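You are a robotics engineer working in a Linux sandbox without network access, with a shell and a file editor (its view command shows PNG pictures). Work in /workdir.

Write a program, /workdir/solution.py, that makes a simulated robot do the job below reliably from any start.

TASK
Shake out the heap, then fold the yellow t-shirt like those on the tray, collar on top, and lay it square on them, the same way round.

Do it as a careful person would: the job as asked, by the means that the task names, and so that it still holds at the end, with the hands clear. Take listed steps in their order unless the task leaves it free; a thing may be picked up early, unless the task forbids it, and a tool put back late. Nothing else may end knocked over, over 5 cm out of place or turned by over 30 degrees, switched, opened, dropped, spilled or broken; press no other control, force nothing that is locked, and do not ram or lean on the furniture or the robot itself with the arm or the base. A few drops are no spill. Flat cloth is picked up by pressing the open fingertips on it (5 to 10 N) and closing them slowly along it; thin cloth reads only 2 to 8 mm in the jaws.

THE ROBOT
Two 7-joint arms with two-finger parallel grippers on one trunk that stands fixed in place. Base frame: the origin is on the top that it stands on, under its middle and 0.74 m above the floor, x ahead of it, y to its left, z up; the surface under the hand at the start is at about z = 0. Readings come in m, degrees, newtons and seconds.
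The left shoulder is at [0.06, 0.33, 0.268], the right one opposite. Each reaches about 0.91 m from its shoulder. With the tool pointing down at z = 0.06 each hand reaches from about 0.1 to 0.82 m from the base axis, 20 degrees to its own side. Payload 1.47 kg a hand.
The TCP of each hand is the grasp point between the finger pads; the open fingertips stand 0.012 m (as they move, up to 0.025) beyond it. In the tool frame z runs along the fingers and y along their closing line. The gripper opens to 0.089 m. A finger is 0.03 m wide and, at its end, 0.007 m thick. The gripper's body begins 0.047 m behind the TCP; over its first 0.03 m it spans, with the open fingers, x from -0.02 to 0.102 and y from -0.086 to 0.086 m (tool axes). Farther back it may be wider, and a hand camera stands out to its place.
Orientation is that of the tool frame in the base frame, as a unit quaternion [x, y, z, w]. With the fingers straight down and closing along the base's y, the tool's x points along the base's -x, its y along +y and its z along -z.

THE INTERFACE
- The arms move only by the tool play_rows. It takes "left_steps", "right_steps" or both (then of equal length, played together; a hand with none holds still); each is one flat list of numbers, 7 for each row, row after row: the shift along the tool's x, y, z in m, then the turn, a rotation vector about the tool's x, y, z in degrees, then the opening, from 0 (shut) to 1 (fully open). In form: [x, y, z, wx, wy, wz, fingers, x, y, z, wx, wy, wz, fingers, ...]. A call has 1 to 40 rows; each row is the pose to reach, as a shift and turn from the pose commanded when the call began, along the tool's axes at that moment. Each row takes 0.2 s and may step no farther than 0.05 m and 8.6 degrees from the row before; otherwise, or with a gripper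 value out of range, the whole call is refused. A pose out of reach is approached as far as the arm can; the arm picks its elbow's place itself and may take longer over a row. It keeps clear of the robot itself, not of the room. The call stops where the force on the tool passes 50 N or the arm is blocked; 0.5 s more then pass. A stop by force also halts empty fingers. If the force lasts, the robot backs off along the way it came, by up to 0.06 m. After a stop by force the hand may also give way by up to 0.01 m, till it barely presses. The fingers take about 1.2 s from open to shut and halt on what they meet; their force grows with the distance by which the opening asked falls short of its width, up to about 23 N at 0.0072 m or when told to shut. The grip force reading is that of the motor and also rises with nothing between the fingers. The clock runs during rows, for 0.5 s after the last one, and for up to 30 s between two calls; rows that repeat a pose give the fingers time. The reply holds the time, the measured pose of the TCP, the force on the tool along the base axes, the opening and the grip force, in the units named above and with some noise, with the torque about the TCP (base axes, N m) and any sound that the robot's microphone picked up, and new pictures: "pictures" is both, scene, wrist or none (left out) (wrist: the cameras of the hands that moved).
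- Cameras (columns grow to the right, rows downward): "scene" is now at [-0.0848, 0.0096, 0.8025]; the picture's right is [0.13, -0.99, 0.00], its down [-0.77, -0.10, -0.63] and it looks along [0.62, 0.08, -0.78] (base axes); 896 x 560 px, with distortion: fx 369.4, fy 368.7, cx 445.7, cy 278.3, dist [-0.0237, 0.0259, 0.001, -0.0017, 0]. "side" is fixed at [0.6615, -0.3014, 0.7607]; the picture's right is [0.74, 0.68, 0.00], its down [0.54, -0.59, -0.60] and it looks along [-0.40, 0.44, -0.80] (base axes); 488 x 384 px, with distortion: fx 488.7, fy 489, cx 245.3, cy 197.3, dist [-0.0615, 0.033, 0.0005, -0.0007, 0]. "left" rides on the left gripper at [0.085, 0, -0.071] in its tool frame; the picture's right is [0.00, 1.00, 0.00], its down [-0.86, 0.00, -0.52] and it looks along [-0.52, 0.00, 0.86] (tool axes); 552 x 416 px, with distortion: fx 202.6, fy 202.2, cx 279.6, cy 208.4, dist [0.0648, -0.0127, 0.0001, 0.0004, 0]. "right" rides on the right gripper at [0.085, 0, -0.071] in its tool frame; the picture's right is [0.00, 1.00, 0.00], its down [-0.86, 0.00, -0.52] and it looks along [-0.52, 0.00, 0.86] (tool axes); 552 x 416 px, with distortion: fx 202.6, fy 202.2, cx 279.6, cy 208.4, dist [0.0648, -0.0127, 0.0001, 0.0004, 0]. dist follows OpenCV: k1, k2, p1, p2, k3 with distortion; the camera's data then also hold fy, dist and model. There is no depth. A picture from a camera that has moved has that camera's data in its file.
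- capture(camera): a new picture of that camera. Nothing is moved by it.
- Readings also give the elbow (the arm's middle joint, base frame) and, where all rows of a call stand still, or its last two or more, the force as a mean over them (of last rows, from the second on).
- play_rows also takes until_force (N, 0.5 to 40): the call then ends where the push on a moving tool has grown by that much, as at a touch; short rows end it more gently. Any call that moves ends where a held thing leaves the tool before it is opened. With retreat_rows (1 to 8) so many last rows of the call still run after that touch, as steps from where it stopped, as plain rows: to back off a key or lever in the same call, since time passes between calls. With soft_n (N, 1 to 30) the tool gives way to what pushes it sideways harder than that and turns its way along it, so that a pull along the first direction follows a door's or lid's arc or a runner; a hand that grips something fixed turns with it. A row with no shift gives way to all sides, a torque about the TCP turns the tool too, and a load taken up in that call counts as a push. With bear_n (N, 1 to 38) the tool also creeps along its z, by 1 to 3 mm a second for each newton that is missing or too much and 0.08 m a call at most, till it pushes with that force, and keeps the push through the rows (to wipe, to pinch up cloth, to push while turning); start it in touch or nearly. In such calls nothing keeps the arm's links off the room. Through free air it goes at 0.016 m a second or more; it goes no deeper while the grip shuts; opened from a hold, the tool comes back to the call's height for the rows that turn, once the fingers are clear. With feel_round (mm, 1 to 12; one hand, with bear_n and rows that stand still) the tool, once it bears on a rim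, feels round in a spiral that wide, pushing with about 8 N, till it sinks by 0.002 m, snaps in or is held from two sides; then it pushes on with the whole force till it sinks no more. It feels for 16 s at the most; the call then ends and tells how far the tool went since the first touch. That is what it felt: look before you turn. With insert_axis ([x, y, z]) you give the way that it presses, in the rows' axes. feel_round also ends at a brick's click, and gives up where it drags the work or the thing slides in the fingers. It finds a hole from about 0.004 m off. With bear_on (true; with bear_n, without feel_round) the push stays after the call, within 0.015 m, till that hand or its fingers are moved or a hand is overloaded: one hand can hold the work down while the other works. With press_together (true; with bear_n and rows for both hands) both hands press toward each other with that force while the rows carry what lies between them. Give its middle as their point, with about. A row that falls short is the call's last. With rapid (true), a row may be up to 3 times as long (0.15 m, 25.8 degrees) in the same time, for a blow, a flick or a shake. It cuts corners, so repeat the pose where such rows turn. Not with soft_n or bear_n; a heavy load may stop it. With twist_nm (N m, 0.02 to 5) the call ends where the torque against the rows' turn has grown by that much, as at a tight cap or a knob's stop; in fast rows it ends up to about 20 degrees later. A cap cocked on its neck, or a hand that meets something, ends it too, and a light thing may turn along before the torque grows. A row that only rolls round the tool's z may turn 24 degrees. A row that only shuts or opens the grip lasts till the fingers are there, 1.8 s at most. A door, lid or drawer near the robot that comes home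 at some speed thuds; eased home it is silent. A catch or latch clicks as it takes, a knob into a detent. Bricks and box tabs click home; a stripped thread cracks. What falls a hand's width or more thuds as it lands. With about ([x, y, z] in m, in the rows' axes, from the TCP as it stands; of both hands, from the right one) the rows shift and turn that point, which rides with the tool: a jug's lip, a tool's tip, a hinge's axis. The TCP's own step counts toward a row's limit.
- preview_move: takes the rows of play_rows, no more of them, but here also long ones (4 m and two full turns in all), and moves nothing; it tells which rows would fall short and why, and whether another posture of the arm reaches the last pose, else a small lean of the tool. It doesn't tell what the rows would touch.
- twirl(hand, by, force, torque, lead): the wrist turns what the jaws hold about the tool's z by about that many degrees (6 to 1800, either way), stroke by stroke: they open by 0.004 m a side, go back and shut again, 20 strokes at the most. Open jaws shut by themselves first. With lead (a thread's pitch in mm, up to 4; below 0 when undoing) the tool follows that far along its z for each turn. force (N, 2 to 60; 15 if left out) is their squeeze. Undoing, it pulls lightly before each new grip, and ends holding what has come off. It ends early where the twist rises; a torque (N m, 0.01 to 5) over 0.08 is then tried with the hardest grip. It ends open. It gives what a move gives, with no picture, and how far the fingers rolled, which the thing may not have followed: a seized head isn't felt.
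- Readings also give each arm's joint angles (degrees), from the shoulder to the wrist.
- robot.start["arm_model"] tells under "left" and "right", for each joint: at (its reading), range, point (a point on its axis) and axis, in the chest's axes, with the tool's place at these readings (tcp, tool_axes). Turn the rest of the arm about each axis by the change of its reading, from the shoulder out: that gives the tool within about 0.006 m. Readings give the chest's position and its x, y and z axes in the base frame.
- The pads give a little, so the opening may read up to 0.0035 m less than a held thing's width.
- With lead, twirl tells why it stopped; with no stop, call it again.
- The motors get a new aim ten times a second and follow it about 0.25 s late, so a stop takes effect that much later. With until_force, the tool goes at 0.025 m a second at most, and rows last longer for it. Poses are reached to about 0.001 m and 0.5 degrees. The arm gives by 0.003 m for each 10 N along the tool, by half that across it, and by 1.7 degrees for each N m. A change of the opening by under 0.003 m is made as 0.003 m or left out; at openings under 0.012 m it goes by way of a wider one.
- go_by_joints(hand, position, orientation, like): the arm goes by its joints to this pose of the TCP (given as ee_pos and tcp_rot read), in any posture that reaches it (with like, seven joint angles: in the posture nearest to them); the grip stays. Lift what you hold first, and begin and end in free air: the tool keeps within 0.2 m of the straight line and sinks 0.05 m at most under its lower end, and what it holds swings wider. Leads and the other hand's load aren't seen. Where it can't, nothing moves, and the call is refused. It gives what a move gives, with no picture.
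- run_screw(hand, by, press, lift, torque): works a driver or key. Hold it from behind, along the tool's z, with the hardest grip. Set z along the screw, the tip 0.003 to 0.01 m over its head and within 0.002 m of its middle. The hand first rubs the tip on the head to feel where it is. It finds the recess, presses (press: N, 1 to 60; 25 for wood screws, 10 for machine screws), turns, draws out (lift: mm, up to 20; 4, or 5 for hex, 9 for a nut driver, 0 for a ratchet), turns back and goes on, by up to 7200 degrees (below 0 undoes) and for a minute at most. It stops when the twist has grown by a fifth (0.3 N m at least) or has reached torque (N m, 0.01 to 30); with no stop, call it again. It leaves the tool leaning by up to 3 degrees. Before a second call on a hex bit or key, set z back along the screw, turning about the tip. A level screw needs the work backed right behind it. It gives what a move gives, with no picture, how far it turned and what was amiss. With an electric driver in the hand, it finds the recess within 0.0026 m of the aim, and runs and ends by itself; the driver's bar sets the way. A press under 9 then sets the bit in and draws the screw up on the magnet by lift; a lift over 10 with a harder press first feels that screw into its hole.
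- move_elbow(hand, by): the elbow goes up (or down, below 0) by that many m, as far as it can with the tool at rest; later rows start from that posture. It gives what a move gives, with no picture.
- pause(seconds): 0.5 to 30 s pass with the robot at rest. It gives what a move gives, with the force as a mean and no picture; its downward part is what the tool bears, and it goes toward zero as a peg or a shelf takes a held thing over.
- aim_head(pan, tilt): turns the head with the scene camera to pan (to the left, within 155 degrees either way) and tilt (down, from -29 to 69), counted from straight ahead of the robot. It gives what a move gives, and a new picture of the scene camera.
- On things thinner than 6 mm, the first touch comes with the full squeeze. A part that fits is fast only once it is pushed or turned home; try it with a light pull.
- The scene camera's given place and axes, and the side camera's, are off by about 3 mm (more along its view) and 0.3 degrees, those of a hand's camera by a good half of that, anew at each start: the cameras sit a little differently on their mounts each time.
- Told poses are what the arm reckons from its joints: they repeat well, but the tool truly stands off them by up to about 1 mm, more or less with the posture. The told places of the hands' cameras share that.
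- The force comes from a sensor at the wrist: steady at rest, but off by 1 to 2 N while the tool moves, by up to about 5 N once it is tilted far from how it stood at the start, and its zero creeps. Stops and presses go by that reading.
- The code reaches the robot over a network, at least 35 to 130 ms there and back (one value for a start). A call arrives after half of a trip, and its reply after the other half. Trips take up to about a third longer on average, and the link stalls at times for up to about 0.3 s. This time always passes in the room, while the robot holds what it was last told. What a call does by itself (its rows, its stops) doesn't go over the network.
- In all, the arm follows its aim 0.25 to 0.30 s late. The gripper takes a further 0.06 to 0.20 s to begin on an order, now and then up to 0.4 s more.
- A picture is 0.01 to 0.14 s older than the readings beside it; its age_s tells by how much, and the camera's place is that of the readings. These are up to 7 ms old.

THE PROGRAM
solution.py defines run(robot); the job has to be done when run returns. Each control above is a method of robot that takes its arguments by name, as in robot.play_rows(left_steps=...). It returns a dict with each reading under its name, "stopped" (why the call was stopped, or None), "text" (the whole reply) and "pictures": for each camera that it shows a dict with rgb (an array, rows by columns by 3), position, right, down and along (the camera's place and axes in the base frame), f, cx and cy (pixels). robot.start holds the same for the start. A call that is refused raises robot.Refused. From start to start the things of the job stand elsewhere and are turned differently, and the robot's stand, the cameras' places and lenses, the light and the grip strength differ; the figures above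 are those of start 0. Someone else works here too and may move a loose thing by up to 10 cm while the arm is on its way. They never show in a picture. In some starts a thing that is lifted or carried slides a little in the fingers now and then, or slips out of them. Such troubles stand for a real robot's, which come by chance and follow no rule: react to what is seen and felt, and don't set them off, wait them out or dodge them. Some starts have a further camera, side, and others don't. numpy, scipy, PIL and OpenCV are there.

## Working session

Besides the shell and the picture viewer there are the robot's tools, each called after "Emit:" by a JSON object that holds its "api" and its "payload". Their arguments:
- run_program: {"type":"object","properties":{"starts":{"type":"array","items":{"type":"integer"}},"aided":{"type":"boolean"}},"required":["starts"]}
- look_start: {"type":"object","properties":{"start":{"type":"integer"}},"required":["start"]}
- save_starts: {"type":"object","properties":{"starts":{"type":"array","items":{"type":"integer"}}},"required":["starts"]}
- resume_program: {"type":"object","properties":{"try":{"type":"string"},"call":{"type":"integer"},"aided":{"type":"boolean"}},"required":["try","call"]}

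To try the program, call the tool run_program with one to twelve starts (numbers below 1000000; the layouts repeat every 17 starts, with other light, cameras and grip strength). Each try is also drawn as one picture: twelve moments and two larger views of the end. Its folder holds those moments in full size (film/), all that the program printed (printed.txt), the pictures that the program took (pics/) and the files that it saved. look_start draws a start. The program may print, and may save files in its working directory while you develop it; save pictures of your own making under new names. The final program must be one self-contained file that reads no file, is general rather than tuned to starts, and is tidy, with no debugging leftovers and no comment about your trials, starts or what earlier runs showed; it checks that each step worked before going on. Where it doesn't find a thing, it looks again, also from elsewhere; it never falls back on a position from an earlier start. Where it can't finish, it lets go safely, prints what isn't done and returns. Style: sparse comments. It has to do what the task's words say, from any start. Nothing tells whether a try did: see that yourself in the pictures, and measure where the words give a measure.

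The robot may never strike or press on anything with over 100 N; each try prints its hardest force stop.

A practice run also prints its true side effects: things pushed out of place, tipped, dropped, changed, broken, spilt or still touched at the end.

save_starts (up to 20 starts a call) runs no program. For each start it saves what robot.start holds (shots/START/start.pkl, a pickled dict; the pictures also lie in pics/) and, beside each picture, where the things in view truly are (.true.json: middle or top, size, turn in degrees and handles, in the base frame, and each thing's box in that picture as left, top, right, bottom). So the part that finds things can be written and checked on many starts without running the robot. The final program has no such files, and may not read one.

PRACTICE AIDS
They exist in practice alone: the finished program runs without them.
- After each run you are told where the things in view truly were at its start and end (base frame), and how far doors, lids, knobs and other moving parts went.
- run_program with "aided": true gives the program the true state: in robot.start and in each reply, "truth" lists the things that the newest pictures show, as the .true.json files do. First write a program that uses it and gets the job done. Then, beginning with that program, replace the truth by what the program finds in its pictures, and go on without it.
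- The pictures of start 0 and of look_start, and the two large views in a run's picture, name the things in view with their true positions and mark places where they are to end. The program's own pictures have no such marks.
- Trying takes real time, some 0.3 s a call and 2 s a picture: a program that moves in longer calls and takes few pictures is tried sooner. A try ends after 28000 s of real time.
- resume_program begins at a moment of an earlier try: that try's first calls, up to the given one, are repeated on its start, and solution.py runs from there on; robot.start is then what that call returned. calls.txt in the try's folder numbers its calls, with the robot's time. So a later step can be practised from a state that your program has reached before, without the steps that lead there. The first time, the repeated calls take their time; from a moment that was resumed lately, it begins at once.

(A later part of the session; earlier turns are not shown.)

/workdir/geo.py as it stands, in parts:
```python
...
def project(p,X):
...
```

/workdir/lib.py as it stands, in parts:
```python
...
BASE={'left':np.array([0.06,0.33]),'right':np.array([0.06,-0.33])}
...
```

Emit:
{"api": "run_program", "payload": {"starts": [1,18,35,52,69,86,103,120], "aided": true}}

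```text
start 1: the program ran to its end; ended at 71 s after 25 calls; force stops 0; side effects: none; picture: runs/005_start1/film.png
truly, at the start (base frame, m): yellow t-shirt middle [0.571, -0.273, 0.038], its own corners (two of the hem, then the upper outer ends) [[0.651, -0.302, 0.002], [0.561, -0.299, 0.002], [0.576, -0.172, 0.001], [0.611, -0.359, 0.001]], the middle of its top edge [0.497, -0.195, 0.001], 17% lying open; folded yellow t-shirt middle [0.137, -0.548, 0.039], turned -87.0 degrees; folded yellow t-shirt middle [0.147, -0.541, 0.018], turned -89.0 degrees
truly, at the end (base frame, m): yellow t-shirt middle [0.614, 0.237, 0.036], its own corners (two of the hem, then the upper outer ends) [[0.557, 0.219, 0.002], [0.586, 0.25, 0.001], [0.663, 0.166, 0.001], [0.633, 0.283, 0.034]], the middle of its top edge [0.593, 0.28, 0.023], 17% lying open; folded yellow t-shirt middle [0.137, -0.548, 0.039], turned -87.0 degrees; folded yellow t-shirt middle [0.147, -0.541, 0.018], turned -89.0 degrees; cream parts tray middle [0.142, -0.545, 0.006], turned -88.0 degrees

start 18: the program ran to its end; ended at 60 s after 25 calls; force stops 2, the hardest at 73 N; side effects: none; picture: runs/005_start18/film.png
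truly, at the start (base frame, m): yellow t-shirt middle [0.571, -0.273, 0.038], its own corners (two of the hem, then the upper outer ends) [[0.651, -0.302, 0.002], [0.561, -0.299, 0.002], [0.576, -0.172, 0.001], [0.611, -0.359, 0.001]], the middle of its top edge [0.497, -0.195, 0.001], 17% lying open; tea towel middle [0.684, -0.399, 0.635], its own corners [[0.69, -0.611, 0.483], [0.699, -0.195, 0.475], [0.674, -0.193, 0.481], [0.667, -0.595, 0.47]], 6% lying open
truly, at the end (base frame, m): yellow t-shirt middle [0.609, -0.056, 0.026], its own corners (two of the hem, then the upper outer ends) [[0.524, -0.186, 0.009], [0.564, -0.254, 0.001], [0.618, -0.091, 0.001], [0.606, 0.051, 0.057]], the middle of its top edge [0.634, 0.109, 0.003], 23% lying open

start 35: the program crashed; ended at 45 s after 17 calls; force stops 1, the hardest at 50 N; side effects: tea towel is still touched; picture: runs/005_start35/film.png
truly, at the start (base frame, m): yellow t-shirt middle [0.571, -0.274, 0.038], its own corners (two of the hem, then the upper outer ends) [[0.651, -0.303, 0.002], [0.561, -0.299, 0.002], [0.576, -0.172, 0.001], [0.611, -0.359, 0.001]], the middle of its top edge [0.497, -0.195, 0.001], 17% lying open; folded yellow t-shirt middle [0.136, -0.548, 0.039], turned -87.0 degrees; folded yellow t-shirt middle [0.147, -0.541, 0.018], turned -89.0 degrees; tea towel middle [0.684, -0.399, 0.635], its own corners [[0.69, -0.611, 0.483], [0.699, -0.195, 0.475], [0.674, -0.193, 0.481], [0.667, -0.595, 0.47]], 6% lying open; cream parts tray middle [0.142, -0.545, 0.006], turned -88.0 degrees
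truly, at the end (base frame, m): yellow t-shirt middle [0.619, -0.238, 0.03], its own corners (two of the hem, then the upper outer ends) [[0.626, -0.285, 0.049], [0.529, -0.295, 0.021], [0.677, -0.298, 0.001], [0.678, -0.153, 0.003]], the middle of its top edge [0.671, -0.189, 0.003], 19% lying open; tea towel middle [0.688, -0.4, 0.635], its own corners [[0.69, -0.611, 0.483], [0.718, -0.196, 0.475], [0.69, -0.202, 0.48], [0.667, -0.596, 0.47]], 6% lying open
Traceback (most recent call last):
  File "solution.py", line 44, in run
    T[h]=(np.array([Q[:,0].min()+0.012,y]),off)
                    ~~~~~~~~~~^^
ValueError: zero-size array to reduction operation minimum which has no identity

start 52: the program ran to its end; ended at 73 s after 25 calls; force stops 2, the hardest at 50 N; side effects: none; picture: runs/005_start52/film.png
truly, at the start (base frame, m): yellow t-shirt middle [0.571, -0.274, 0.038], its own corners (two of the hem, then the upper outer ends) [[0.651, -0.303, 0.002], [0.561, -0.299, 0.002], [0.576, -0.172, 0.001], [0.611, -0.359, 0.001]], the middle of its top edge [0.497, -0.195, 0.001], 17% lying open; tea towel middle [0.684, -0.399, 0.635], its own corners [[0.69, -0.611, 0.483], [0.699, -0.195, 0.475], [0.674, -0.193, 0.481], [0.667, -0.595, 0.47]], 6% lying open; folded yellow t-shirt middle [0.136, -0.548, 0.039], turned -87.0 degrees; folded yellow t-shirt middle [0.147, -0.541, 0.018], turned -89.0 degrees; cream parts tray middle [0.142, -0.545, 0.006], turned -88.0 degrees
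truly, at the end (base frame, m): yellow t-shirt middle [0.613, -0.234, 0.024], its own corners (two of the hem, then the upper outer ends) [[0.546, -0.22, 0.002], [0.528, -0.292, 0.002], [0.686, -0.35, 0.001], [0.623, -0.176, 0.001]], the middle of its top edge [0.652, -0.217, 0.002], 22% lying open; folded yellow t-shirt middle [0.136, -0.548, 0.039], turned -87.0 degrees; folded yellow t-shirt middle [0.147, -0.541, 0.018], turned -89.0 degrees; cream parts tray middle [0.142, -0.545, 0.006], turned -88.0 degrees

start 69: the program crashed; ended at 49 s after 17 calls; force stops 1, the hardest at 50 N; side effects: tea towel is still touched; picture: runs/005_start69/film.png
truly, at the start (base frame, m): yellow t-shirt middle [0.571, -0.274, 0.038], its own corners (two of the hem, then the upper outer ends) [[0.651, -0.303, 0.002], [0.561, -0.299, 0.002], [0.576, -0.172, 0.001], [0.611, -0.359, 0.001]], the middle of its top edge [0.497, -0.195, 0.001], 17% lying open; tea towel middle [0.684, -0.399, 0.635], its own corners [[0.69, -0.611, 0.483], [0.699, -0.195, 0.475], [0.674, -0.193, 0.481], [0.667, -0.595, 0.47]], 6% lying open; folded yellow t-shirt middle [0.136, -0.548, 0.039], turned -87.0 degrees; folded yellow t-shirt middle [0.147, -0.541, 0.018], turned -89.0 degrees
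truly, at the end (base frame, m): yellow t-shirt middle [0.604, -0.219, 0.028], its own corners (two of the hem, then the upper outer ends) [[0.53, -0.134, 0.002], [0.513, -0.245, 0.002], [0.679, -0.285, 0.001], [0.658, -0.191, 0.001]], the middle of its top edge [0.586, -0.223, 0.003], 19% lying open; tea towel middle [0.684, -0.399, 0.635], its own corners [[0.69, -0.611, 0.482], [0.698, -0.195, 0.475], [0.679, -0.193, 0.481], [0.667, -0.595, 0.47]], 6% lying open
Traceback (most recent call last):
  File "solution.py", line 44, in run
    T[h]=(np.array([Q[:,0].min()+0.012,y]),off)
                    ~~~~~~~~~~^^
ValueError: zero-size array to reduction operation minimum which has no identity

start 86: the program crashed; ended at 48 s after 17 calls; force stops 0; side effects: none; picture: runs/005_start86/film.png
truly, at the start (base frame, m): yellow t-shirt middle [0.571, -0.273, 0.038], its own corners (two of the hem, then the upper outer ends) [[0.651, -0.302, 0.002], [0.561, -0.299, 0.002], [0.576, -0.172, 0.001], [0.611, -0.359, 0.001]], the middle of its top edge [0.497, -0.195, 0.001], 17% lying open; folded yellow t-shirt middle [0.137, -0.548, 0.039], turned -87.0 degrees; folded yellow t-shirt middle [0.147, -0.541, 0.018], turned -89.0 degrees
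truly, at the end (base frame, m): yellow t-shirt middle [0.575, -0.238, 0.023], its own corners (two of the hem, then the upper outer ends) [[0.497, -0.165, 0.001], [0.553, -0.202, 0.031], [0.52, -0.222, 0.001], [0.579, -0.179, 0.003]], the middle of its top edge [0.601, -0.219, 0.002], 22% lying open; tea towel middle [0.684, -0.399, 0.635], its own corners [[0.691, -0.611, 0.483], [0.699, -0.195, 0.475], [0.674, -0.193, 0.481], [0.667, -0.595, 0.47]], 6% lying open
Traceback (most recent call last):
  File "solution.py", line 44, in run
    T[h]=(np.array([Q[:,0].min()+0.012,y]),off)
                    ~~~~~~~~~~^^
ValueError: zero-size array to reduction operation minimum which has no identity

start 103: the program ran to its end; ended at 81 s after 25 calls; force stops 1, the hardest at 50 N; side effects: none; picture: runs/005_start103/film.png
truly, at the start (base frame, m): yellow t-shirt middle [0.571, -0.273, 0.038], its own corners (two of the hem, then the upper outer ends) [[0.651, -0.302, 0.002], [0.561, -0.299, 0.002], [0.576, -0.172, 0.001], [0.611, -0.359, 0.001]], the middle of its top edge [0.497, -0.195, 0.001], 17% lying open; tea towel middle [0.684, -0.399, 0.635], its own corners [[0.69, -0.611, 0.483], [0.699, -0.195, 0.475], [0.674, -0.193, 0.481], [0.667, -0.595, 0.47]], 6% lying open
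truly, at the end (base frame, m): yellow t-shirt middle [0.361, 0.133, 0.016], its own corners (two of the hem, then the upper outer ends) [[0.378, 0.18, 0.027], [0.606, 0.152, 0.029], [0.275, 0.142, 0.038], [0.194, 0.073, 0.01]], the middle of its top edge [0.215, 0.176, 0.027], 34% lying open; folded yellow t-shirt middle [0.137, -0.548, 0.039], turned -87.0 degrees; folded yellow t-shirt middle [0.147, -0.541, 0.018], turned -89.0 degrees; cream parts tray middle [0.142, -0.545, 0.006], turned -88.0 degrees

start 120: the program crashed; ended at 53 s after 17 calls; force stops 0; side effects: tea towel is still touched; picture: runs/005_start120/film.png
truly, at the start (base frame, m): yellow t-shirt middle [0.571, -0.273, 0.038], its own corners (two of the hem, then the upper outer ends) [[0.651, -0.302, 0.002], [0.561, -0.299, 0.002], [0.576, -0.172, 0.001], [0.611, -0.359, 0.001]], the middle of its top edge [0.497, -0.195, 0.001], 17% lying open; folded yellow t-shirt middle [0.137, -0.548, 0.039], turned -87.0 degrees; tea towel middle [0.684, -0.399, 0.635], its own corners [[0.69, -0.611, 0.483], [0.699, -0.195, 0.475], [0.674, -0.193, 0.481], [0.667, -0.595, 0.47]], 6% lying open; folded yellow t-shirt middle [0.147, -0.541, 0.018], turned -89.0 degrees; cream parts tray middle [0.142, -0.545, 0.006], turned -88.0 degrees
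truly, at the end (base frame, m): yellow t-shirt middle [0.6, -0.222, 0.029], its own corners (two of the hem, then the upper outer ends) [[0.533, -0.192, 0.001], [0.545, -0.288, 0.002], [0.617, -0.285, 0.001], [0.699, -0.217, 0.005]], the middle of its top edge [0.659, -0.234, 0.004], 20% lying open; tea towel middle [0.687, -0.399, 0.635], its own corners [[0.691, -0.611, 0.483], [0.713, -0.195, 0.475], [0.712, -0.194, 0.483], [0.667, -0.595, 0.47]], 6% lying open
Traceback (most recent call last):
  File "solution.py", line 44, in run
    T[h]=(np.array([Q[:,0].min()+0.012,y]),off)
                    ~~~~~~~~~~^^
ValueError: zero-size array to reduction operation minimum which has no identity
```

```bash
cd /workdir; cut -c1-170 runs/005_start18/log.txt; python3 - <<'E'
import cv2,numpy as np,glob
rows=[]
for s in [1,18,35,52,69,86,103,120]:
    r=[]
    for k in range(3):
        im=cv2.imread(f'runs/005_start{s}/o{k}.png')
        im=np.zeros((330,330,3),np.uint8) if im is None else im[80:410,85:415].copy(); cv2.putText(im,f'{s}.{k}',(3,15),0,0.5,(0,0,255),1); r.append(im)
    rows.append(np.hstack(r))
cv2.imwrite('pics/t.png',np.hstack([np.vstack(rows[:4]),np.vstack(rows[4:])]))
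E
```

```text
   truth [[0.651, -0.302, 0.002], [0.561, -0.299, 0.002], [0.576, -0.172, 0.001], [0.611, -0.359, 0.001]] neck [0.497, -0.195, 0.001] open 0.17 top 0.135
  jump left [ 15. -55.   0. 138.   0.  97.  -0.] [14.3, -55.2, 0.2, 138.2, 0.1, 96.9, -0.3] 3.4 None
  jump right [ -7. -46.   0. 134.   0.  92.   0.] [-6.9, -45.8, -0.2, 134.3, -0.1, 91.6, 0.1] 6.9 None
  right t=10.9 real=12 p=[0.5507, -0.2732, 0.0852] err=0.000/0 F=[-0.1, 0.1, 0.2] w=0.0889 q=[-8, 17, 15, 122, -7, 42, 56] 
  right t=14.2 real=39 p=[0.5504, -0.273, 0.0856] err=0.001/0 F=[-0.1, 0.1, 0.3] w=0.0128 q=[-8, 16, 15, 122, -6, 42, 56] 
  right t=21.6 real=126 p=[0.4022, -0.1999, 0.052] err=0.003/1 F=[0.1, 2.3, 6.0] w=0.0121 q=[-6, 0, 27, 151, 0, 28, -11] 
  right t=23.8 real=147 p=[0.4017, -0.2004, 0.0517] err=0.001/0 F=[0.4, -0.1, 0.0] w=0.0889 q=[-6, 0, 27, 151, 0, 28, -11] 
  right t=26.4 real=158 p=[0.2993, -0.3565, 0.3489] err=0.004/0 F=[0.2, 0.1, 0.1] w=0.0889 q=[-18, -47, 7, 135, 5, 92, -6] 
   truth [[0.357, 0.008, 0.002], [0.419, -0.079, 0.022], [0.316, -0.1, 0.001], [0.482, -0.014, 0.003]] neck [0.34, -0.198, 0.001] open 0.21 top 0.08
   truth [[0.357, 0.008, 0.002], [0.419, -0.079, 0.022], [0.316, -0.1, 0.001], [0.482, -0.014, 0.003]] neck [0.34, -0.198, 0.001] open 0.21 top 0.08
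  left t=29.9 real=167 p=[0.4744, -0.0266, 0.0344] err=0.001/0 F=[-0.3, 0.1, 0.6] w=0.0528 q=[26, 31, 16, 110, -13, 41, 15] 
  right t=29.9 real=167 p=[0.3309, -0.1046, 0.0338] err=0.002/0 F=[-0.6, -0.4, 3.9] w=0.0532 q=[12, 2, 28, 153, -3, 25, -37] 
  left t=32.8 real=202 p=[0.4744, -0.0287, 0.0302] err=0.005/0 F=[-1.8, -1.2, 7.1] w=0.0059 q=[26, 32, 16, 110, -13, 40, 15] 
  right t=32.8 real=202 p=[0.3326, -0.1034, 0.0347] err=0.002/0 F=[2.4, -0.1, 6.3] w=0.0073 q=[12, 2, 28, 153, -4, 25, -36] 
  left t=36.3 real=251 p=[0.3618, 0.1897, 0.4971] err=0.046/3 F=[-1.1, 2.1, 1.4] w=0.0029 q=[14, -21, 6, 92, 5, 106, -14] stopped in row 14 (left hand): the force on the 
  right t=36.3 real=251 p=[0.3543, -0.1947, 0.4975] err=0.042/4 F=[-0.1, -0.7, 0.4] w=0.0035 q=[12, -22, 8, 93, 5, 108, -62] stopped in row 14 (left hand): the force on t
  left t=39.2 real=272 p=[0.3598, 0.2277, 0.5195] err=0.002/1 F=[-0.2, -3.4, -0.1] w=0.0035 q=[12, -20, 3, 88, 4, 111, -20] 
  right t=39.2 real=272 p=[0.3595, -0.2287, 0.5202] err=0.001/0 F=[0.1, 3.1, -0.2] w=0.0035 q=[10, -20, 4, 87, 4, 112, -67] 
   truth [[0.313, -0.138, 0.391], [0.32, -0.227, 0.366], [0.379, -0.106, 0.119], [0.376, 0.198, 0.48]] neck [0.418, 0.12, 0.253] open 0.16 top 0.509
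  left t=41.5 real=288 p=[0.6111, 0.2303, 0.461] err=0.588/0 F=[-0.1, -3.7, -0.6] w=0.0035 q=[8, 35, 2, 27, 2, 116, -26] 
  right t=41.5 real=288 p=[0.6099, -0.2305, 0.4604] err=0.587/0 F=[0.4, 3.5, -0.9] w=0.0035 q=[9, 39, 0, 19, 3, 120, -72] 
  left t=43.1 real=303 p=[0.6115, 0.2325, 0.4601] err=0.002/1 F=[-0.1, -0.2, 0.1] w=0.0537 q=[8, 35, 2, 28, 2, 116, -25] 
  right t=43.1 real=303 p=[0.6098, -0.2332, 0.4598] err=0.003/0 F=[0.1, 0.1, 0.2] w=0.0537 q=[9, 41, 0, 16, 3, 122, -72] 
  left t=43.9 real=308 p=[0.6117, 0.2325, 0.4613] err=0.381/21 F=[-0.1, -0.2, 0.0] w=0.0537 q=[8, 38, 2, 22, 2, 119, -25] 
  right t=43.9 real=308 p=[0.61, -0.2332, 0.4608] err=0.353/89 F=[-0.1, -0.3, 0.4] w=0.0537 q=[9, 39, 0, 19, 3, 120, -72] 
   truth [[0.524, -0.186, 0.009], [0.564, -0.254, 0.001], [0.618, -0.091, 0.001], [0.606, 0.051, 0.057]] neck [0.634, 0.109, 0.003] open 0.23 top 0.085
   truth [[0.524, -0.186, 0.009], [0.564, -0.254, 0.001], [0.618, -0.091, 0.001], [0.606, 0.051, 0.057]] neck [0.634, 0.109, 0.003] open 0.23 top 0.085
  left t=46.6 real=316 p=[0.6007, 0.0534, 0.1827] err=0.165/12 F=[4.5, 37.0, -1.5] w=0.0537 q=[16, 28, 13, 88, -2, 63, -51] 
  right t=46.6 real=316 p=[0.5976, -0.0743, 0.1768] err=0.155/5 F=[-4.4, -37.4, 1.1] w=0.0537 q=[17, 25, 9, 94, 1, 59, -63] 
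  left t=49.4 real=320 p=[0.6004, 0.053, 0.1673] err=0.015/1 F=[4.2, 35.9, -0.3] w=0.0 q=[15, 29, 13, 90, -2, 60, -52] 
  right t=49.4 real=320 p=[0.5974, -0.0739, 0.1618] err=0.015/0 F=[-4.1, -35.9, 0.7] w=0.0 q=[17, 26, 9, 95, 0, 57, -64] 
  left t=50.2 real=321 p=[0.6004, 0.053, 0.1737] err=0.452/0 F=[5.0, 35.7, -4.6] w=0.0 q=[16, 28, 13, 89, -2, 62, -52] 
  right t=50.2 real=321 p=[0.5983, -0.0728, 0.1665] err=0.455/1 F=[-5.0, -36.1, 5.1] w=0.0 q=[16, 25, 9, 95, 1, 56, -64] 
  left t=54.6 real=326 p=[0.3512, 0.0805, 0.5583] err=0.046/4 F=[6.3, 3.4, 0.0] w=0.0 q=[20, 1, 20, 57, 1, 122, -39] 
  right t=54.6 real=326 p=[0.3577, -0.0647, 0.5584] err=0.061/5 F=[-6.4, -3.6, 0.0] w=0.0 q=[25, 2, 18, 56, -1, 120, -47] 
   truth [[0.524, -0.186, 0.009], [0.564, -0.254, 0.001], [0.618, -0.091, 0.001], [0.606, 0.051, 0.057]] neck [0.634, 0.109, 0.003] open 0.23 top 0.085
  left t=56.0 real=327 p=[0.2326, 0.0851, 0.5315] err=0.627/7 F=[-2.7, -0.7, 1.9] w=0.0 q=[22, -18, 24, 80, 4, 120, -37] stopped in row 5 (right hand): the force on the t
  right t=56.0 real=327 p=[0.2355, -0.0748, 0.5303] err=0.625/8 F=[-3.5, 0.7, 1.7] w=0.0073 q=[26, -16, 24, 79, 1, 120, -43] stopped in row 5 (right hand): the force on t
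  left t=58.3 real=329 p=[0.231, 0.0844, 0.533] err=0.002/1 F=[-0.2, 0.2, 0.3] w=0.0528 q=[22, -19, 24, 80, 5, 120, -37] 
  right t=58.3 real=329 p=[0.2343, -0.0745, 0.5327] err=0.003/1 F=[0.1, -0.3, -0.2] w=0.0528 q=[26, -17, 24, 79, 2, 120, -44] 
  left t=59.7 real=330 p=[0.2362, 0.0872, 0.6189] err=0.331/69 F=[0.8, -6.2, -1.2] w=0.0528 q=[37, 12, 37, 24, -16, 150, -24] 
  right t=59.7 real=330 p=[0.2386, -0.0775, 0.6171] err=0.394/100 F=[-0.9, 6.0, 1.3] w=0.0528 q=[42, 12, 31, 25, -16, 148, -34] 
   truth [[0.524, -0.186, 0.009], [0.564, -0.254, 0.001], [0.618, -0.091, 0.001], [0.606, 0.051, 0.057]] neck [0.634, 0.109, 0.003] open 0.23 top 0.085[ WARN:0@0.047] global loadsave.cpp:275 findDecoder imread_('runs/005_start35/o2.png'): can't open/read file: check file path/integrity
[ WARN:0@0.071] global loadsave.cpp:275 findDecoder imread_('runs/005_start69/o2.png'): can't open/read file: check file path/integrity
[ WARN:0@0.080] global loadsave.cpp:275 findDecoder imread_('runs/005_start86/o2.png'): can't open/read file: check file path/integrity
[ WARN:0@0.103] global loadsave.cpp:275 findDecoder imread_('runs/005_start120/o2.png'): can't open/read file: check file path/integrity
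```

View /workdir/pics/t.png

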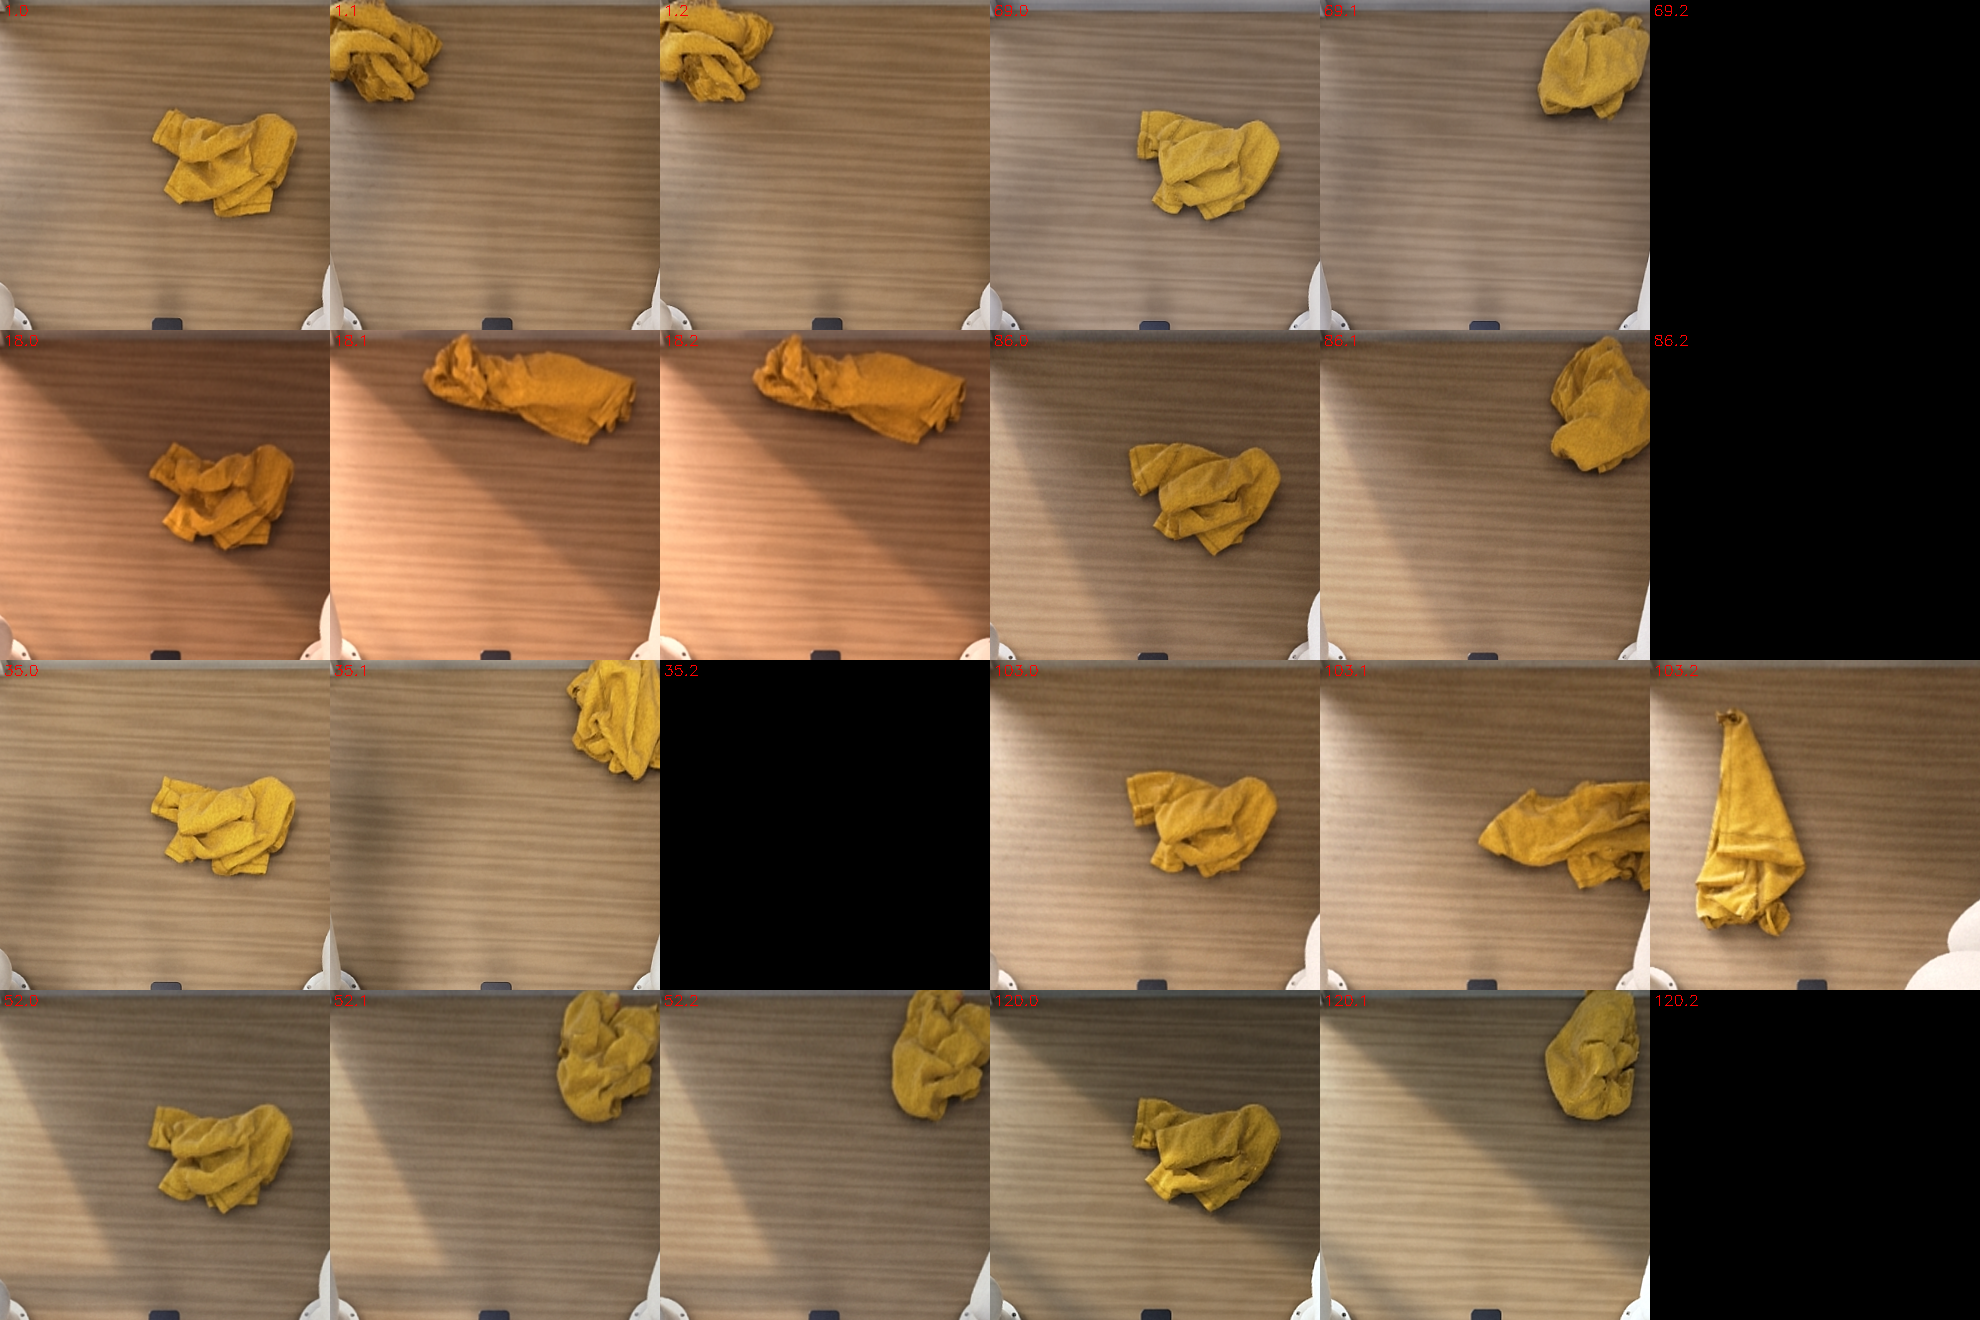

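```bash
cd /workdir; grep -h "w=0.0[0-2]" runs/005_start{1,35,69,103}/log.txt | cut -c1-110 | awk 'NR%1==0' | head -0; for s in 1 35 52 69 86 103 120; do echo == $s; sed -n 11,19p runs/005_start$s/log.txt | awk '{print $1,$2,$(7),$8,$9,$10,$11}' | grep -v truth | tail -6| tr '\n' '|'; echo; done
python3 - <<'E'
from lib import *; from kin import *
d=pickle.load(open('shots/16/start.pkl','rb'))
def draw(d,cam,s=2):
    p=d['pictures'][cam]; im=cv2.resize(p['rgb'][:,:,::-1],None,fx=s,fy=s,interpolation=cv2.INTER_CUBIC)
    for h in H:
        a=Arm(d['arm_model'][h]); t,R,P,A=a.fk(d[h+'_joint angles'])
        pts=np.vstack([[*BASE[h],0],P,t]); uv=(project(p,pts)*s).astype(int)
        for i in range(len(uv)-1): cv2.line(im,tuple(map(int,uv[i])),tuple(map(int,uv[i+1])),(0,0,255),1,cv2.LINE_AA)
        for j in (1,3,5):
            u=(project(p,np.array([P[j]+0.05*k*A[j] for k in range(-2,4)]))*s).astype(int)
            for k,q in enumerate(u): cv2.circle(im,tuple(map(int,q)),3,(255,0,0) if k<2 else (0,160,0),-1)
    return im
cv2.imwrite('pics/t.png',np.vstack([draw(d,'scene',1.5),draw(pickle.load(open('shots/12/start.pkl','rb')),'scene',1.5)]))
E
```

```text
== 1
left t=37.0 err=0.004/1 F=[-1.0, -0.9, 7.7] w=0.0036|right t=37.0 err=0.004/0 F=[2.1, 0.0, 7.2] w=0.0041|left t=40.4 err=0.003/1 F=[0.1, 0.3, -0.3] w=0.0036|right t=40.4 err=0.004/0 F=[0.0, 0.2, -0.2] w=0.0|left t=43.5 err=0.000/0 F=[-0.1, -0.1, -0.6] w=0.0036|right t=43.5 err=0.000/0 F=[0.1, 0.1, 0.0] w=0.0|
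== 35
left t=34.9 err=0.005/1 F=[0.0, 4.6, 6.7] w=0.0044|right t=34.9 err=0.000/1 F=[-2.1, -3.7, 7.0] w=0.0032|left t=38.3 err=0.028/2 F=[3.3, -40.8, 0.2] w=0.0041|right t=38.3 err=0.028/4 F=[-3.2, 41.1, -1.3] w=0.0044|left t=39.4 err=0.100/2 F=[0.0, 0.2, 0.6] w=0.0|right t=39.4 err=0.102/1 F=[-0.5, 1.2, -1.7] w=0.0024|
== 52
left t=39.0 err=0.003/1 F=[0.7, 6.2, 6.9] w=0.006|right t=39.0 err=0.003/1 F=[-1.7, -5.1, 7.3] w=0.0056|left t=42.6 err=0.029/1 F=[3.1, -33.7, -0.3] w=0.0044|right t=42.6 err=0.024/4 F=[-3.0, 33.9, -1.0] w=0.0064|left t=43.8 err=0.107/1 F=[-0.2, 0.1, 0.3] w=0.0|right t=43.8 err=0.107/1 F=[-0.4, 1.0, 0.3] w=0.004|
== 69
left t=38.3 err=0.006/0 F=[-0.9, 0.5, 6.8] w=0.0041|right t=38.3 err=0.002/0 F=[-0.4, 0.2, 7.4] w=0.0052|left t=41.4 err=0.140/2 F=[-1.3, -0.2, 1.6] w=0.0|right t=41.4 err=0.113/2 F=[-0.4, 0.2, 0.8] w=0.0043|left t=44.2 err=0.003/1 F=[-0.4, -0.2, -0.2] w=0.0|right t=44.2 err=0.002/0 F=[0.2, 0.1, -0.9] w=0.0049|
== 86
left t=36.2 err=0.006/1 F=[0.0, -1.0, 6.7] w=0.0036|right t=36.2 err=0.001/0 F=[0.3, 1.7, 7.8] w=0.0105|left t=39.8 err=0.012/0 F=[0.4, 0.0, 0.2] w=0.0|right t=39.8 err=0.010/1 F=[-0.1, 0.0, -0.6] w=0.0093|left t=42.5 err=0.000/0 F=[-0.2, -0.1, -0.1] w=0.0|right t=42.5 err=0.001/0 F=[-0.1, 0.2, -0.5] w=0.0093|
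== 103
left t=38.0 err=0.005/0 F=[-2.2, 3.7, 8.1] w=0.0041|right t=38.0 err=0.001/0 F=[0.5, -3.3, 5.6] w=0.0041|left t=41.4 err=0.085/0 F=[-0.2, 0.0, -0.3] w=0.0005|right t=41.4 err=0.068/1 F=[-0.7, -0.1, 1.0] w=0.0|left t=44.0 err=0.000/0 F=[-0.1, -0.3, 0.0] w=0.0005|right t=44.0 err=0.002/1 F=[-0.6, 0.3, 0.0] w=0.0|
== 120
left t=41.6 err=0.005/1 F=[1.9, 4.5, 8.1] w=0.0027|right t=41.6 err=0.002/1 F=[-3.3, -4.4, 5.6] w=0.0035|left t=45.3 err=0.019/2 F=[0.0, 0.0, 0.0] w=0.0|right t=45.3 err=0.006/1 F=[0.1, -0.2, -0.5] w=0.0032|left t=48.0 err=0.000/0 F=[-0.3, 0.0, -0.5] w=0.0|right t=48.0 err=0.001/0 F=[-0.2, 0.1, -0.5] w=0.0035|
```

View /workdir/pics/t.png

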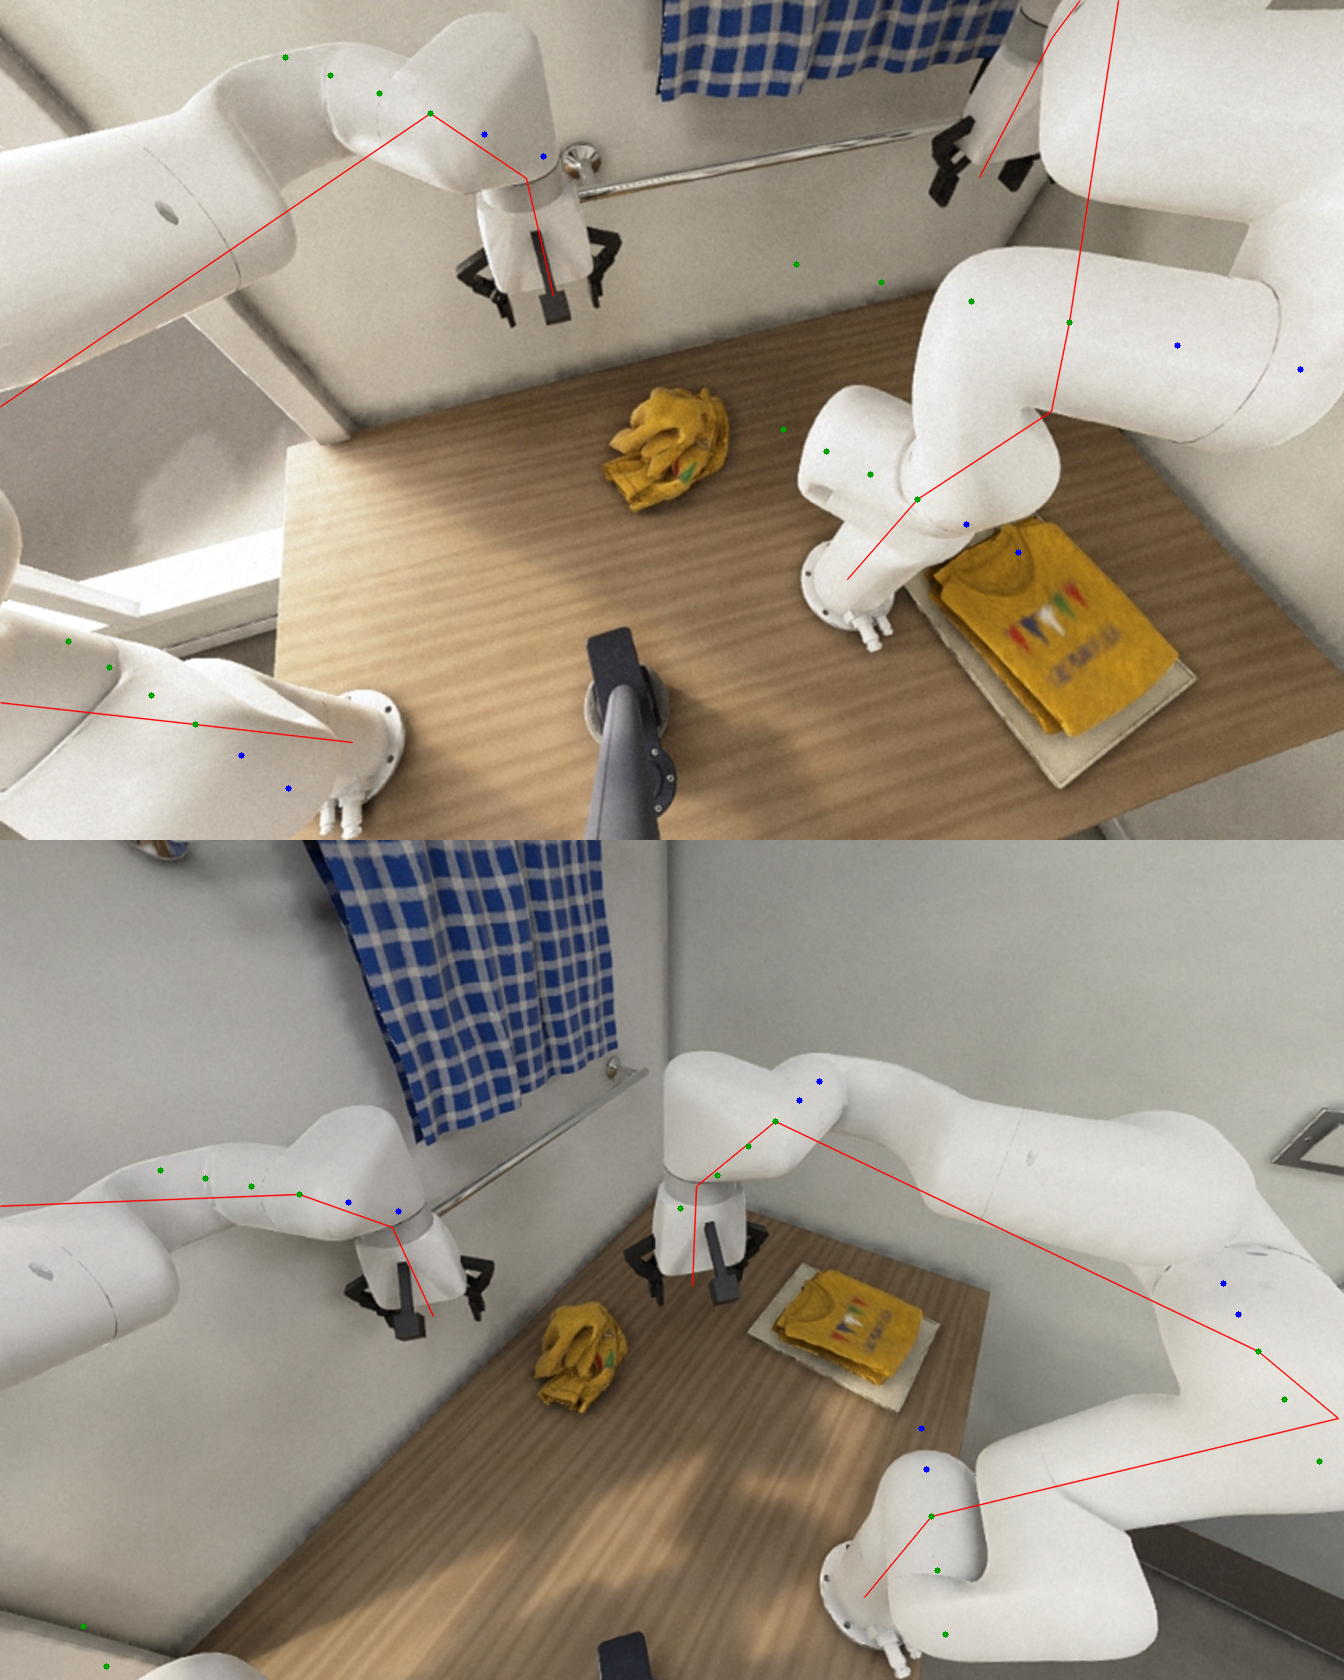

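Emit:
{"api": "save_starts", "payload": {"starts": [17,18,19,20,21,22,23,24,25,26,27,28,29,30,31,32,33,120,137,52]}}

```text
shots/17: start.pkl, pics/000_scene.true.json, pics/000_right.true.json, pics/000_left.true.json, pics/000_side.true.json
shots/18: start.pkl, pics/000_scene.true.json, pics/000_right.true.json, pics/000_left.true.json, pics/000_side.true.json
shots/19: start.pkl, pics/000_scene.true.json, pics/000_right.true.json, pics/000_left.true.json, pics/000_side.true.json
shots/20: start.pkl, pics/000_scene.true.json, pics/000_right.true.json, pics/000_left.true.json, pics/000_side.true.json
shots/21: start.pkl, pics/000_scene.true.json, pics/000_right.true.json, pics/000_left.true.json, pics/000_side.true.json
shots/22: start.pkl, pics/000_scene.true.json, pics/000_right.true.json, pics/000_left.true.json, pics/000_side.true.json
shots/23: start.pkl, pics/000_scene.true.json, pics/000_right.true.json, pics/000_left.true.json, pics/000_side.true.json
shots/24: start.pkl, pics/000_scene.true.json, pics/000_right.true.json, pics/000_left.true.json, pics/000_side.true.json
shots/25: start.pkl, pics/000_scene.true.json, pics/000_right.true.json, pics/000_left.true.json, pics/000_side.true.json
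shots/26: start.pkl, pics/000_scene.true.json, pics/000_right.true.json, pics/000_left.true.json, pics/000_side.true.json
shots/27: start.pkl, pics/000_scene.true.json, pics/000_right.true.json, pics/000_left.true.json, pics/000_side.true.json
shots/28: start.pkl, pics/000_scene.true.json, pics/000_right.true.json, pics/000_left.true.json, pics/000_side.true.json
shots/29: start.pkl, pics/000_scene.true.json, pics/000_right.true.json, pics/000_left.true.json, pics/000_side.true.json
shots/30: start.pkl, pics/000_scene.true.json, pics/000_right.true.json, pics/000_left.true.json, pics/000_side.true.json
shots/31: start.pkl, pics/000_scene.true.json, pics/000_right.true.json, pics/000_left.true.json, pics/000_side.true.json
shots/32: start.pkl, pics/000_scene.true.json, pics/000_right.true.json, pics/000_left.true.json, pics/000_side.true.json
shots/33: start.pkl, pics/000_scene.true.json, pics/000_right.true.json, pics/000_left.true.json, pics/000_side.true.json
shots/120: start.pkl, pics/000_scene.true.json, pics/000_right.true.json, pics/000_left.true.json, pics/000_side.true.json
shots/137: start.pkl, pics/000_scene.true.json, pics/000_right.true.json, pics/000_left.true.json, pics/000_side.true.json
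shots/52: start.pkl, pics/000_scene.true.json, pics/000_right.true.json, pics/000_left.true.json, pics/000_side.true.json
```

Emit:
{"api": "save_starts", "payload": {"starts": [34,36,37,38,39,40,41,42,43,44,45,46,47,48,49,50,51,53,54,55]}}

```text
shots/34: start.pkl, pics/000_scene.true.json, pics/000_right.true.json, pics/000_left.true.json, pics/000_side.true.json
shots/36: start.pkl, pics/000_scene.true.json, pics/000_right.true.json, pics/000_left.true.json, pics/000_side.true.json
shots/37: start.pkl, pics/000_scene.true.json, pics/000_right.true.json, pics/000_left.true.json, pics/000_side.true.json
shots/38: start.pkl, pics/000_scene.true.json, pics/000_right.true.json, pics/000_left.true.json, pics/000_side.true.json
shots/39: start.pkl, pics/000_scene.true.json, pics/000_right.true.json, pics/000_left.true.json, pics/000_side.true.json
shots/40: start.pkl, pics/000_scene.true.json, pics/000_right.true.json, pics/000_left.true.json, pics/000_side.true.json
shots/41: start.pkl, pics/000_scene.true.json, pics/000_right.true.json, pics/000_left.true.json, pics/000_side.true.json
shots/42: start.pkl, pics/000_scene.true.json, pics/000_right.true.json, pics/000_left.true.json, pics/000_side.true.json
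shots/43: start.pkl, pics/000_scene.true.json, pics/000_right.true.json, pics/000_left.true.json, pics/000_side.true.json
shots/44: start.pkl, pics/000_scene.true.json, pics/000_right.true.json, pics/000_left.true.json, pics/000_side.true.json
shots/45: start.pkl, pics/000_scene.true.json, pics/000_right.true.json, pics/000_left.true.json, pics/000_side.true.json
shots/46: start.pkl, pics/000_scene.true.json, pics/000_right.true.json, pics/000_left.true.json, pics/000_side.true.json
shots/47: start.pkl, pics/000_scene.true.json, pics/000_right.true.json, pics/000_left.true.json, pics/000_side.true.json
shots/48: start.pkl, pics/000_scene.true.json, pics/000_right.true.json, pics/000_left.true.json, pics/000_side.true.json
shots/49: start.pkl, pics/000_scene.true.json, pics/000_right.true.json, pics/000_left.true.json, pics/000_side.true.json
shots/50: start.pkl, pics/000_scene.true.json, pics/000_right.true.json, pics/000_left.true.json, pics/000_side.true.json
shots/51: start.pkl, pics/000_scene.true.json, pics/000_right.true.json, pics/000_left.true.json, pics/000_side.true.json
shots/53: start.pkl, pics/000_scene.true.json, pics/000_right.true.json, pics/000_left.true.json, pics/000_side.true.json
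shots/54: start.pkl, pics/000_scene.true.json, pics/000_right.true.json, pics/000_left.true.json, pics/000_side.true.json
shots/55: start.pkl, pics/000_scene.true.json, pics/000_right.true.json, pics/000_left.true.json, pics/000_side.true.json
```

Emit:
{"api": "save_starts", "payload": {"starts": [56,57,58,59,60,61,62,63,64,65,66,67,68,70,71,72,73,74,75,76]}}

```text
shots/56: start.pkl, pics/000_scene.true.json, pics/000_right.true.json, pics/000_left.true.json, pics/000_side.true.json
shots/57: start.pkl, pics/000_scene.true.json, pics/000_right.true.json, pics/000_left.true.json, pics/000_side.true.json
shots/58: start.pkl, pics/000_scene.true.json, pics/000_right.true.json, pics/000_left.true.json, pics/000_side.true.json
shots/59: start.pkl, pics/000_scene.true.json, pics/000_right.true.json, pics/000_left.true.json, pics/000_side.true.json
shots/60: start.pkl, pics/000_scene.true.json, pics/000_right.true.json, pics/000_left.true.json, pics/000_side.true.json
shots/61: start.pkl, pics/000_scene.true.json, pics/000_right.true.json, pics/000_left.true.json, pics/000_side.true.json
shots/62: start.pkl, pics/000_scene.true.json, pics/000_right.true.json, pics/000_left.true.json, pics/000_side.true.json
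shots/63: start.pkl, pics/000_scene.true.json, pics/000_right.true.json, pics/000_left.true.json, pics/000_side.true.json
shots/64: start.pkl, pics/000_scene.true.json, pics/000_right.true.json, pics/000_left.true.json, pics/000_side.true.json
shots/65: start.pkl, pics/000_scene.true.json, pics/000_right.true.json, pics/000_left.true.json, pics/000_side.true.json
shots/66: start.pkl, pics/000_scene.true.json, pics/000_right.true.json, pics/000_left.true.json, pics/000_side.true.json
shots/67: start.pkl, pics/000_scene.true.json, pics/000_right.true.json, pics/000_left.true.json, pics/000_side.true.json
shots/68: start.pkl, pics/000_scene.true.json, pics/000_right.true.json, pics/000_left.true.json, pics/000_side.true.json
shots/70: start.pkl, pics/000_scene.true.json, pics/000_right.true.json, pics/000_left.true.json, pics/000_side.true.json
shots/71: start.pkl, pics/000_scene.true.json, pics/000_right.true.json, pics/000_left.true.json, pics/000_side.true.json
shots/72: start.pkl, pics/000_scene.true.json, pics/000_right.true.json, pics/000_left.true.json, pics/000_side.true.json
shots/73: start.pkl, pics/000_scene.true.json, pics/000_right.true.json, pics/000_left.true.json, pics/000_side.true.json
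shots/74: start.pkl, pics/000_scene.true.json, pics/000_right.true.json, pics/000_left.true.json, pics/000_side.true.json
shots/75: start.pkl, pics/000_scene.true.json, pics/000_right.true.json, pics/000_left.true.json, pics/000_side.true.json
shots/76: start.pkl, pics/000_scene.true.json, pics/000_right.true.json, pics/000_left.true.json, pics/000_side.true.json
```

```bash
cd /workdir; python3 - <<'E'
import pickle,numpy as np,cv2,os
ims=[]
ss=sorted(int(s) for s in os.listdir('shots'))[17:]
for i in ss:
    d=pickle.load(open(f'shots/{i}/start.pkl','rb'))
    im=cv2.resize(d['pictures']['scene']['rgb'][:,:,::-1],(280,175),interpolation=cv2.INTER_AREA)
    cv2.putText(im,str(i)+('' if 'side' in d['pictures'] else ' noside'),(5,20),0,0.6,(0,0,255),2); ims.append(im)
cv2.imwrite('pics/t.png',np.vstack([np.hstack(ims[6*j:6*j+6]) for j in range(10)]))
E
```

```text
(no output)
```

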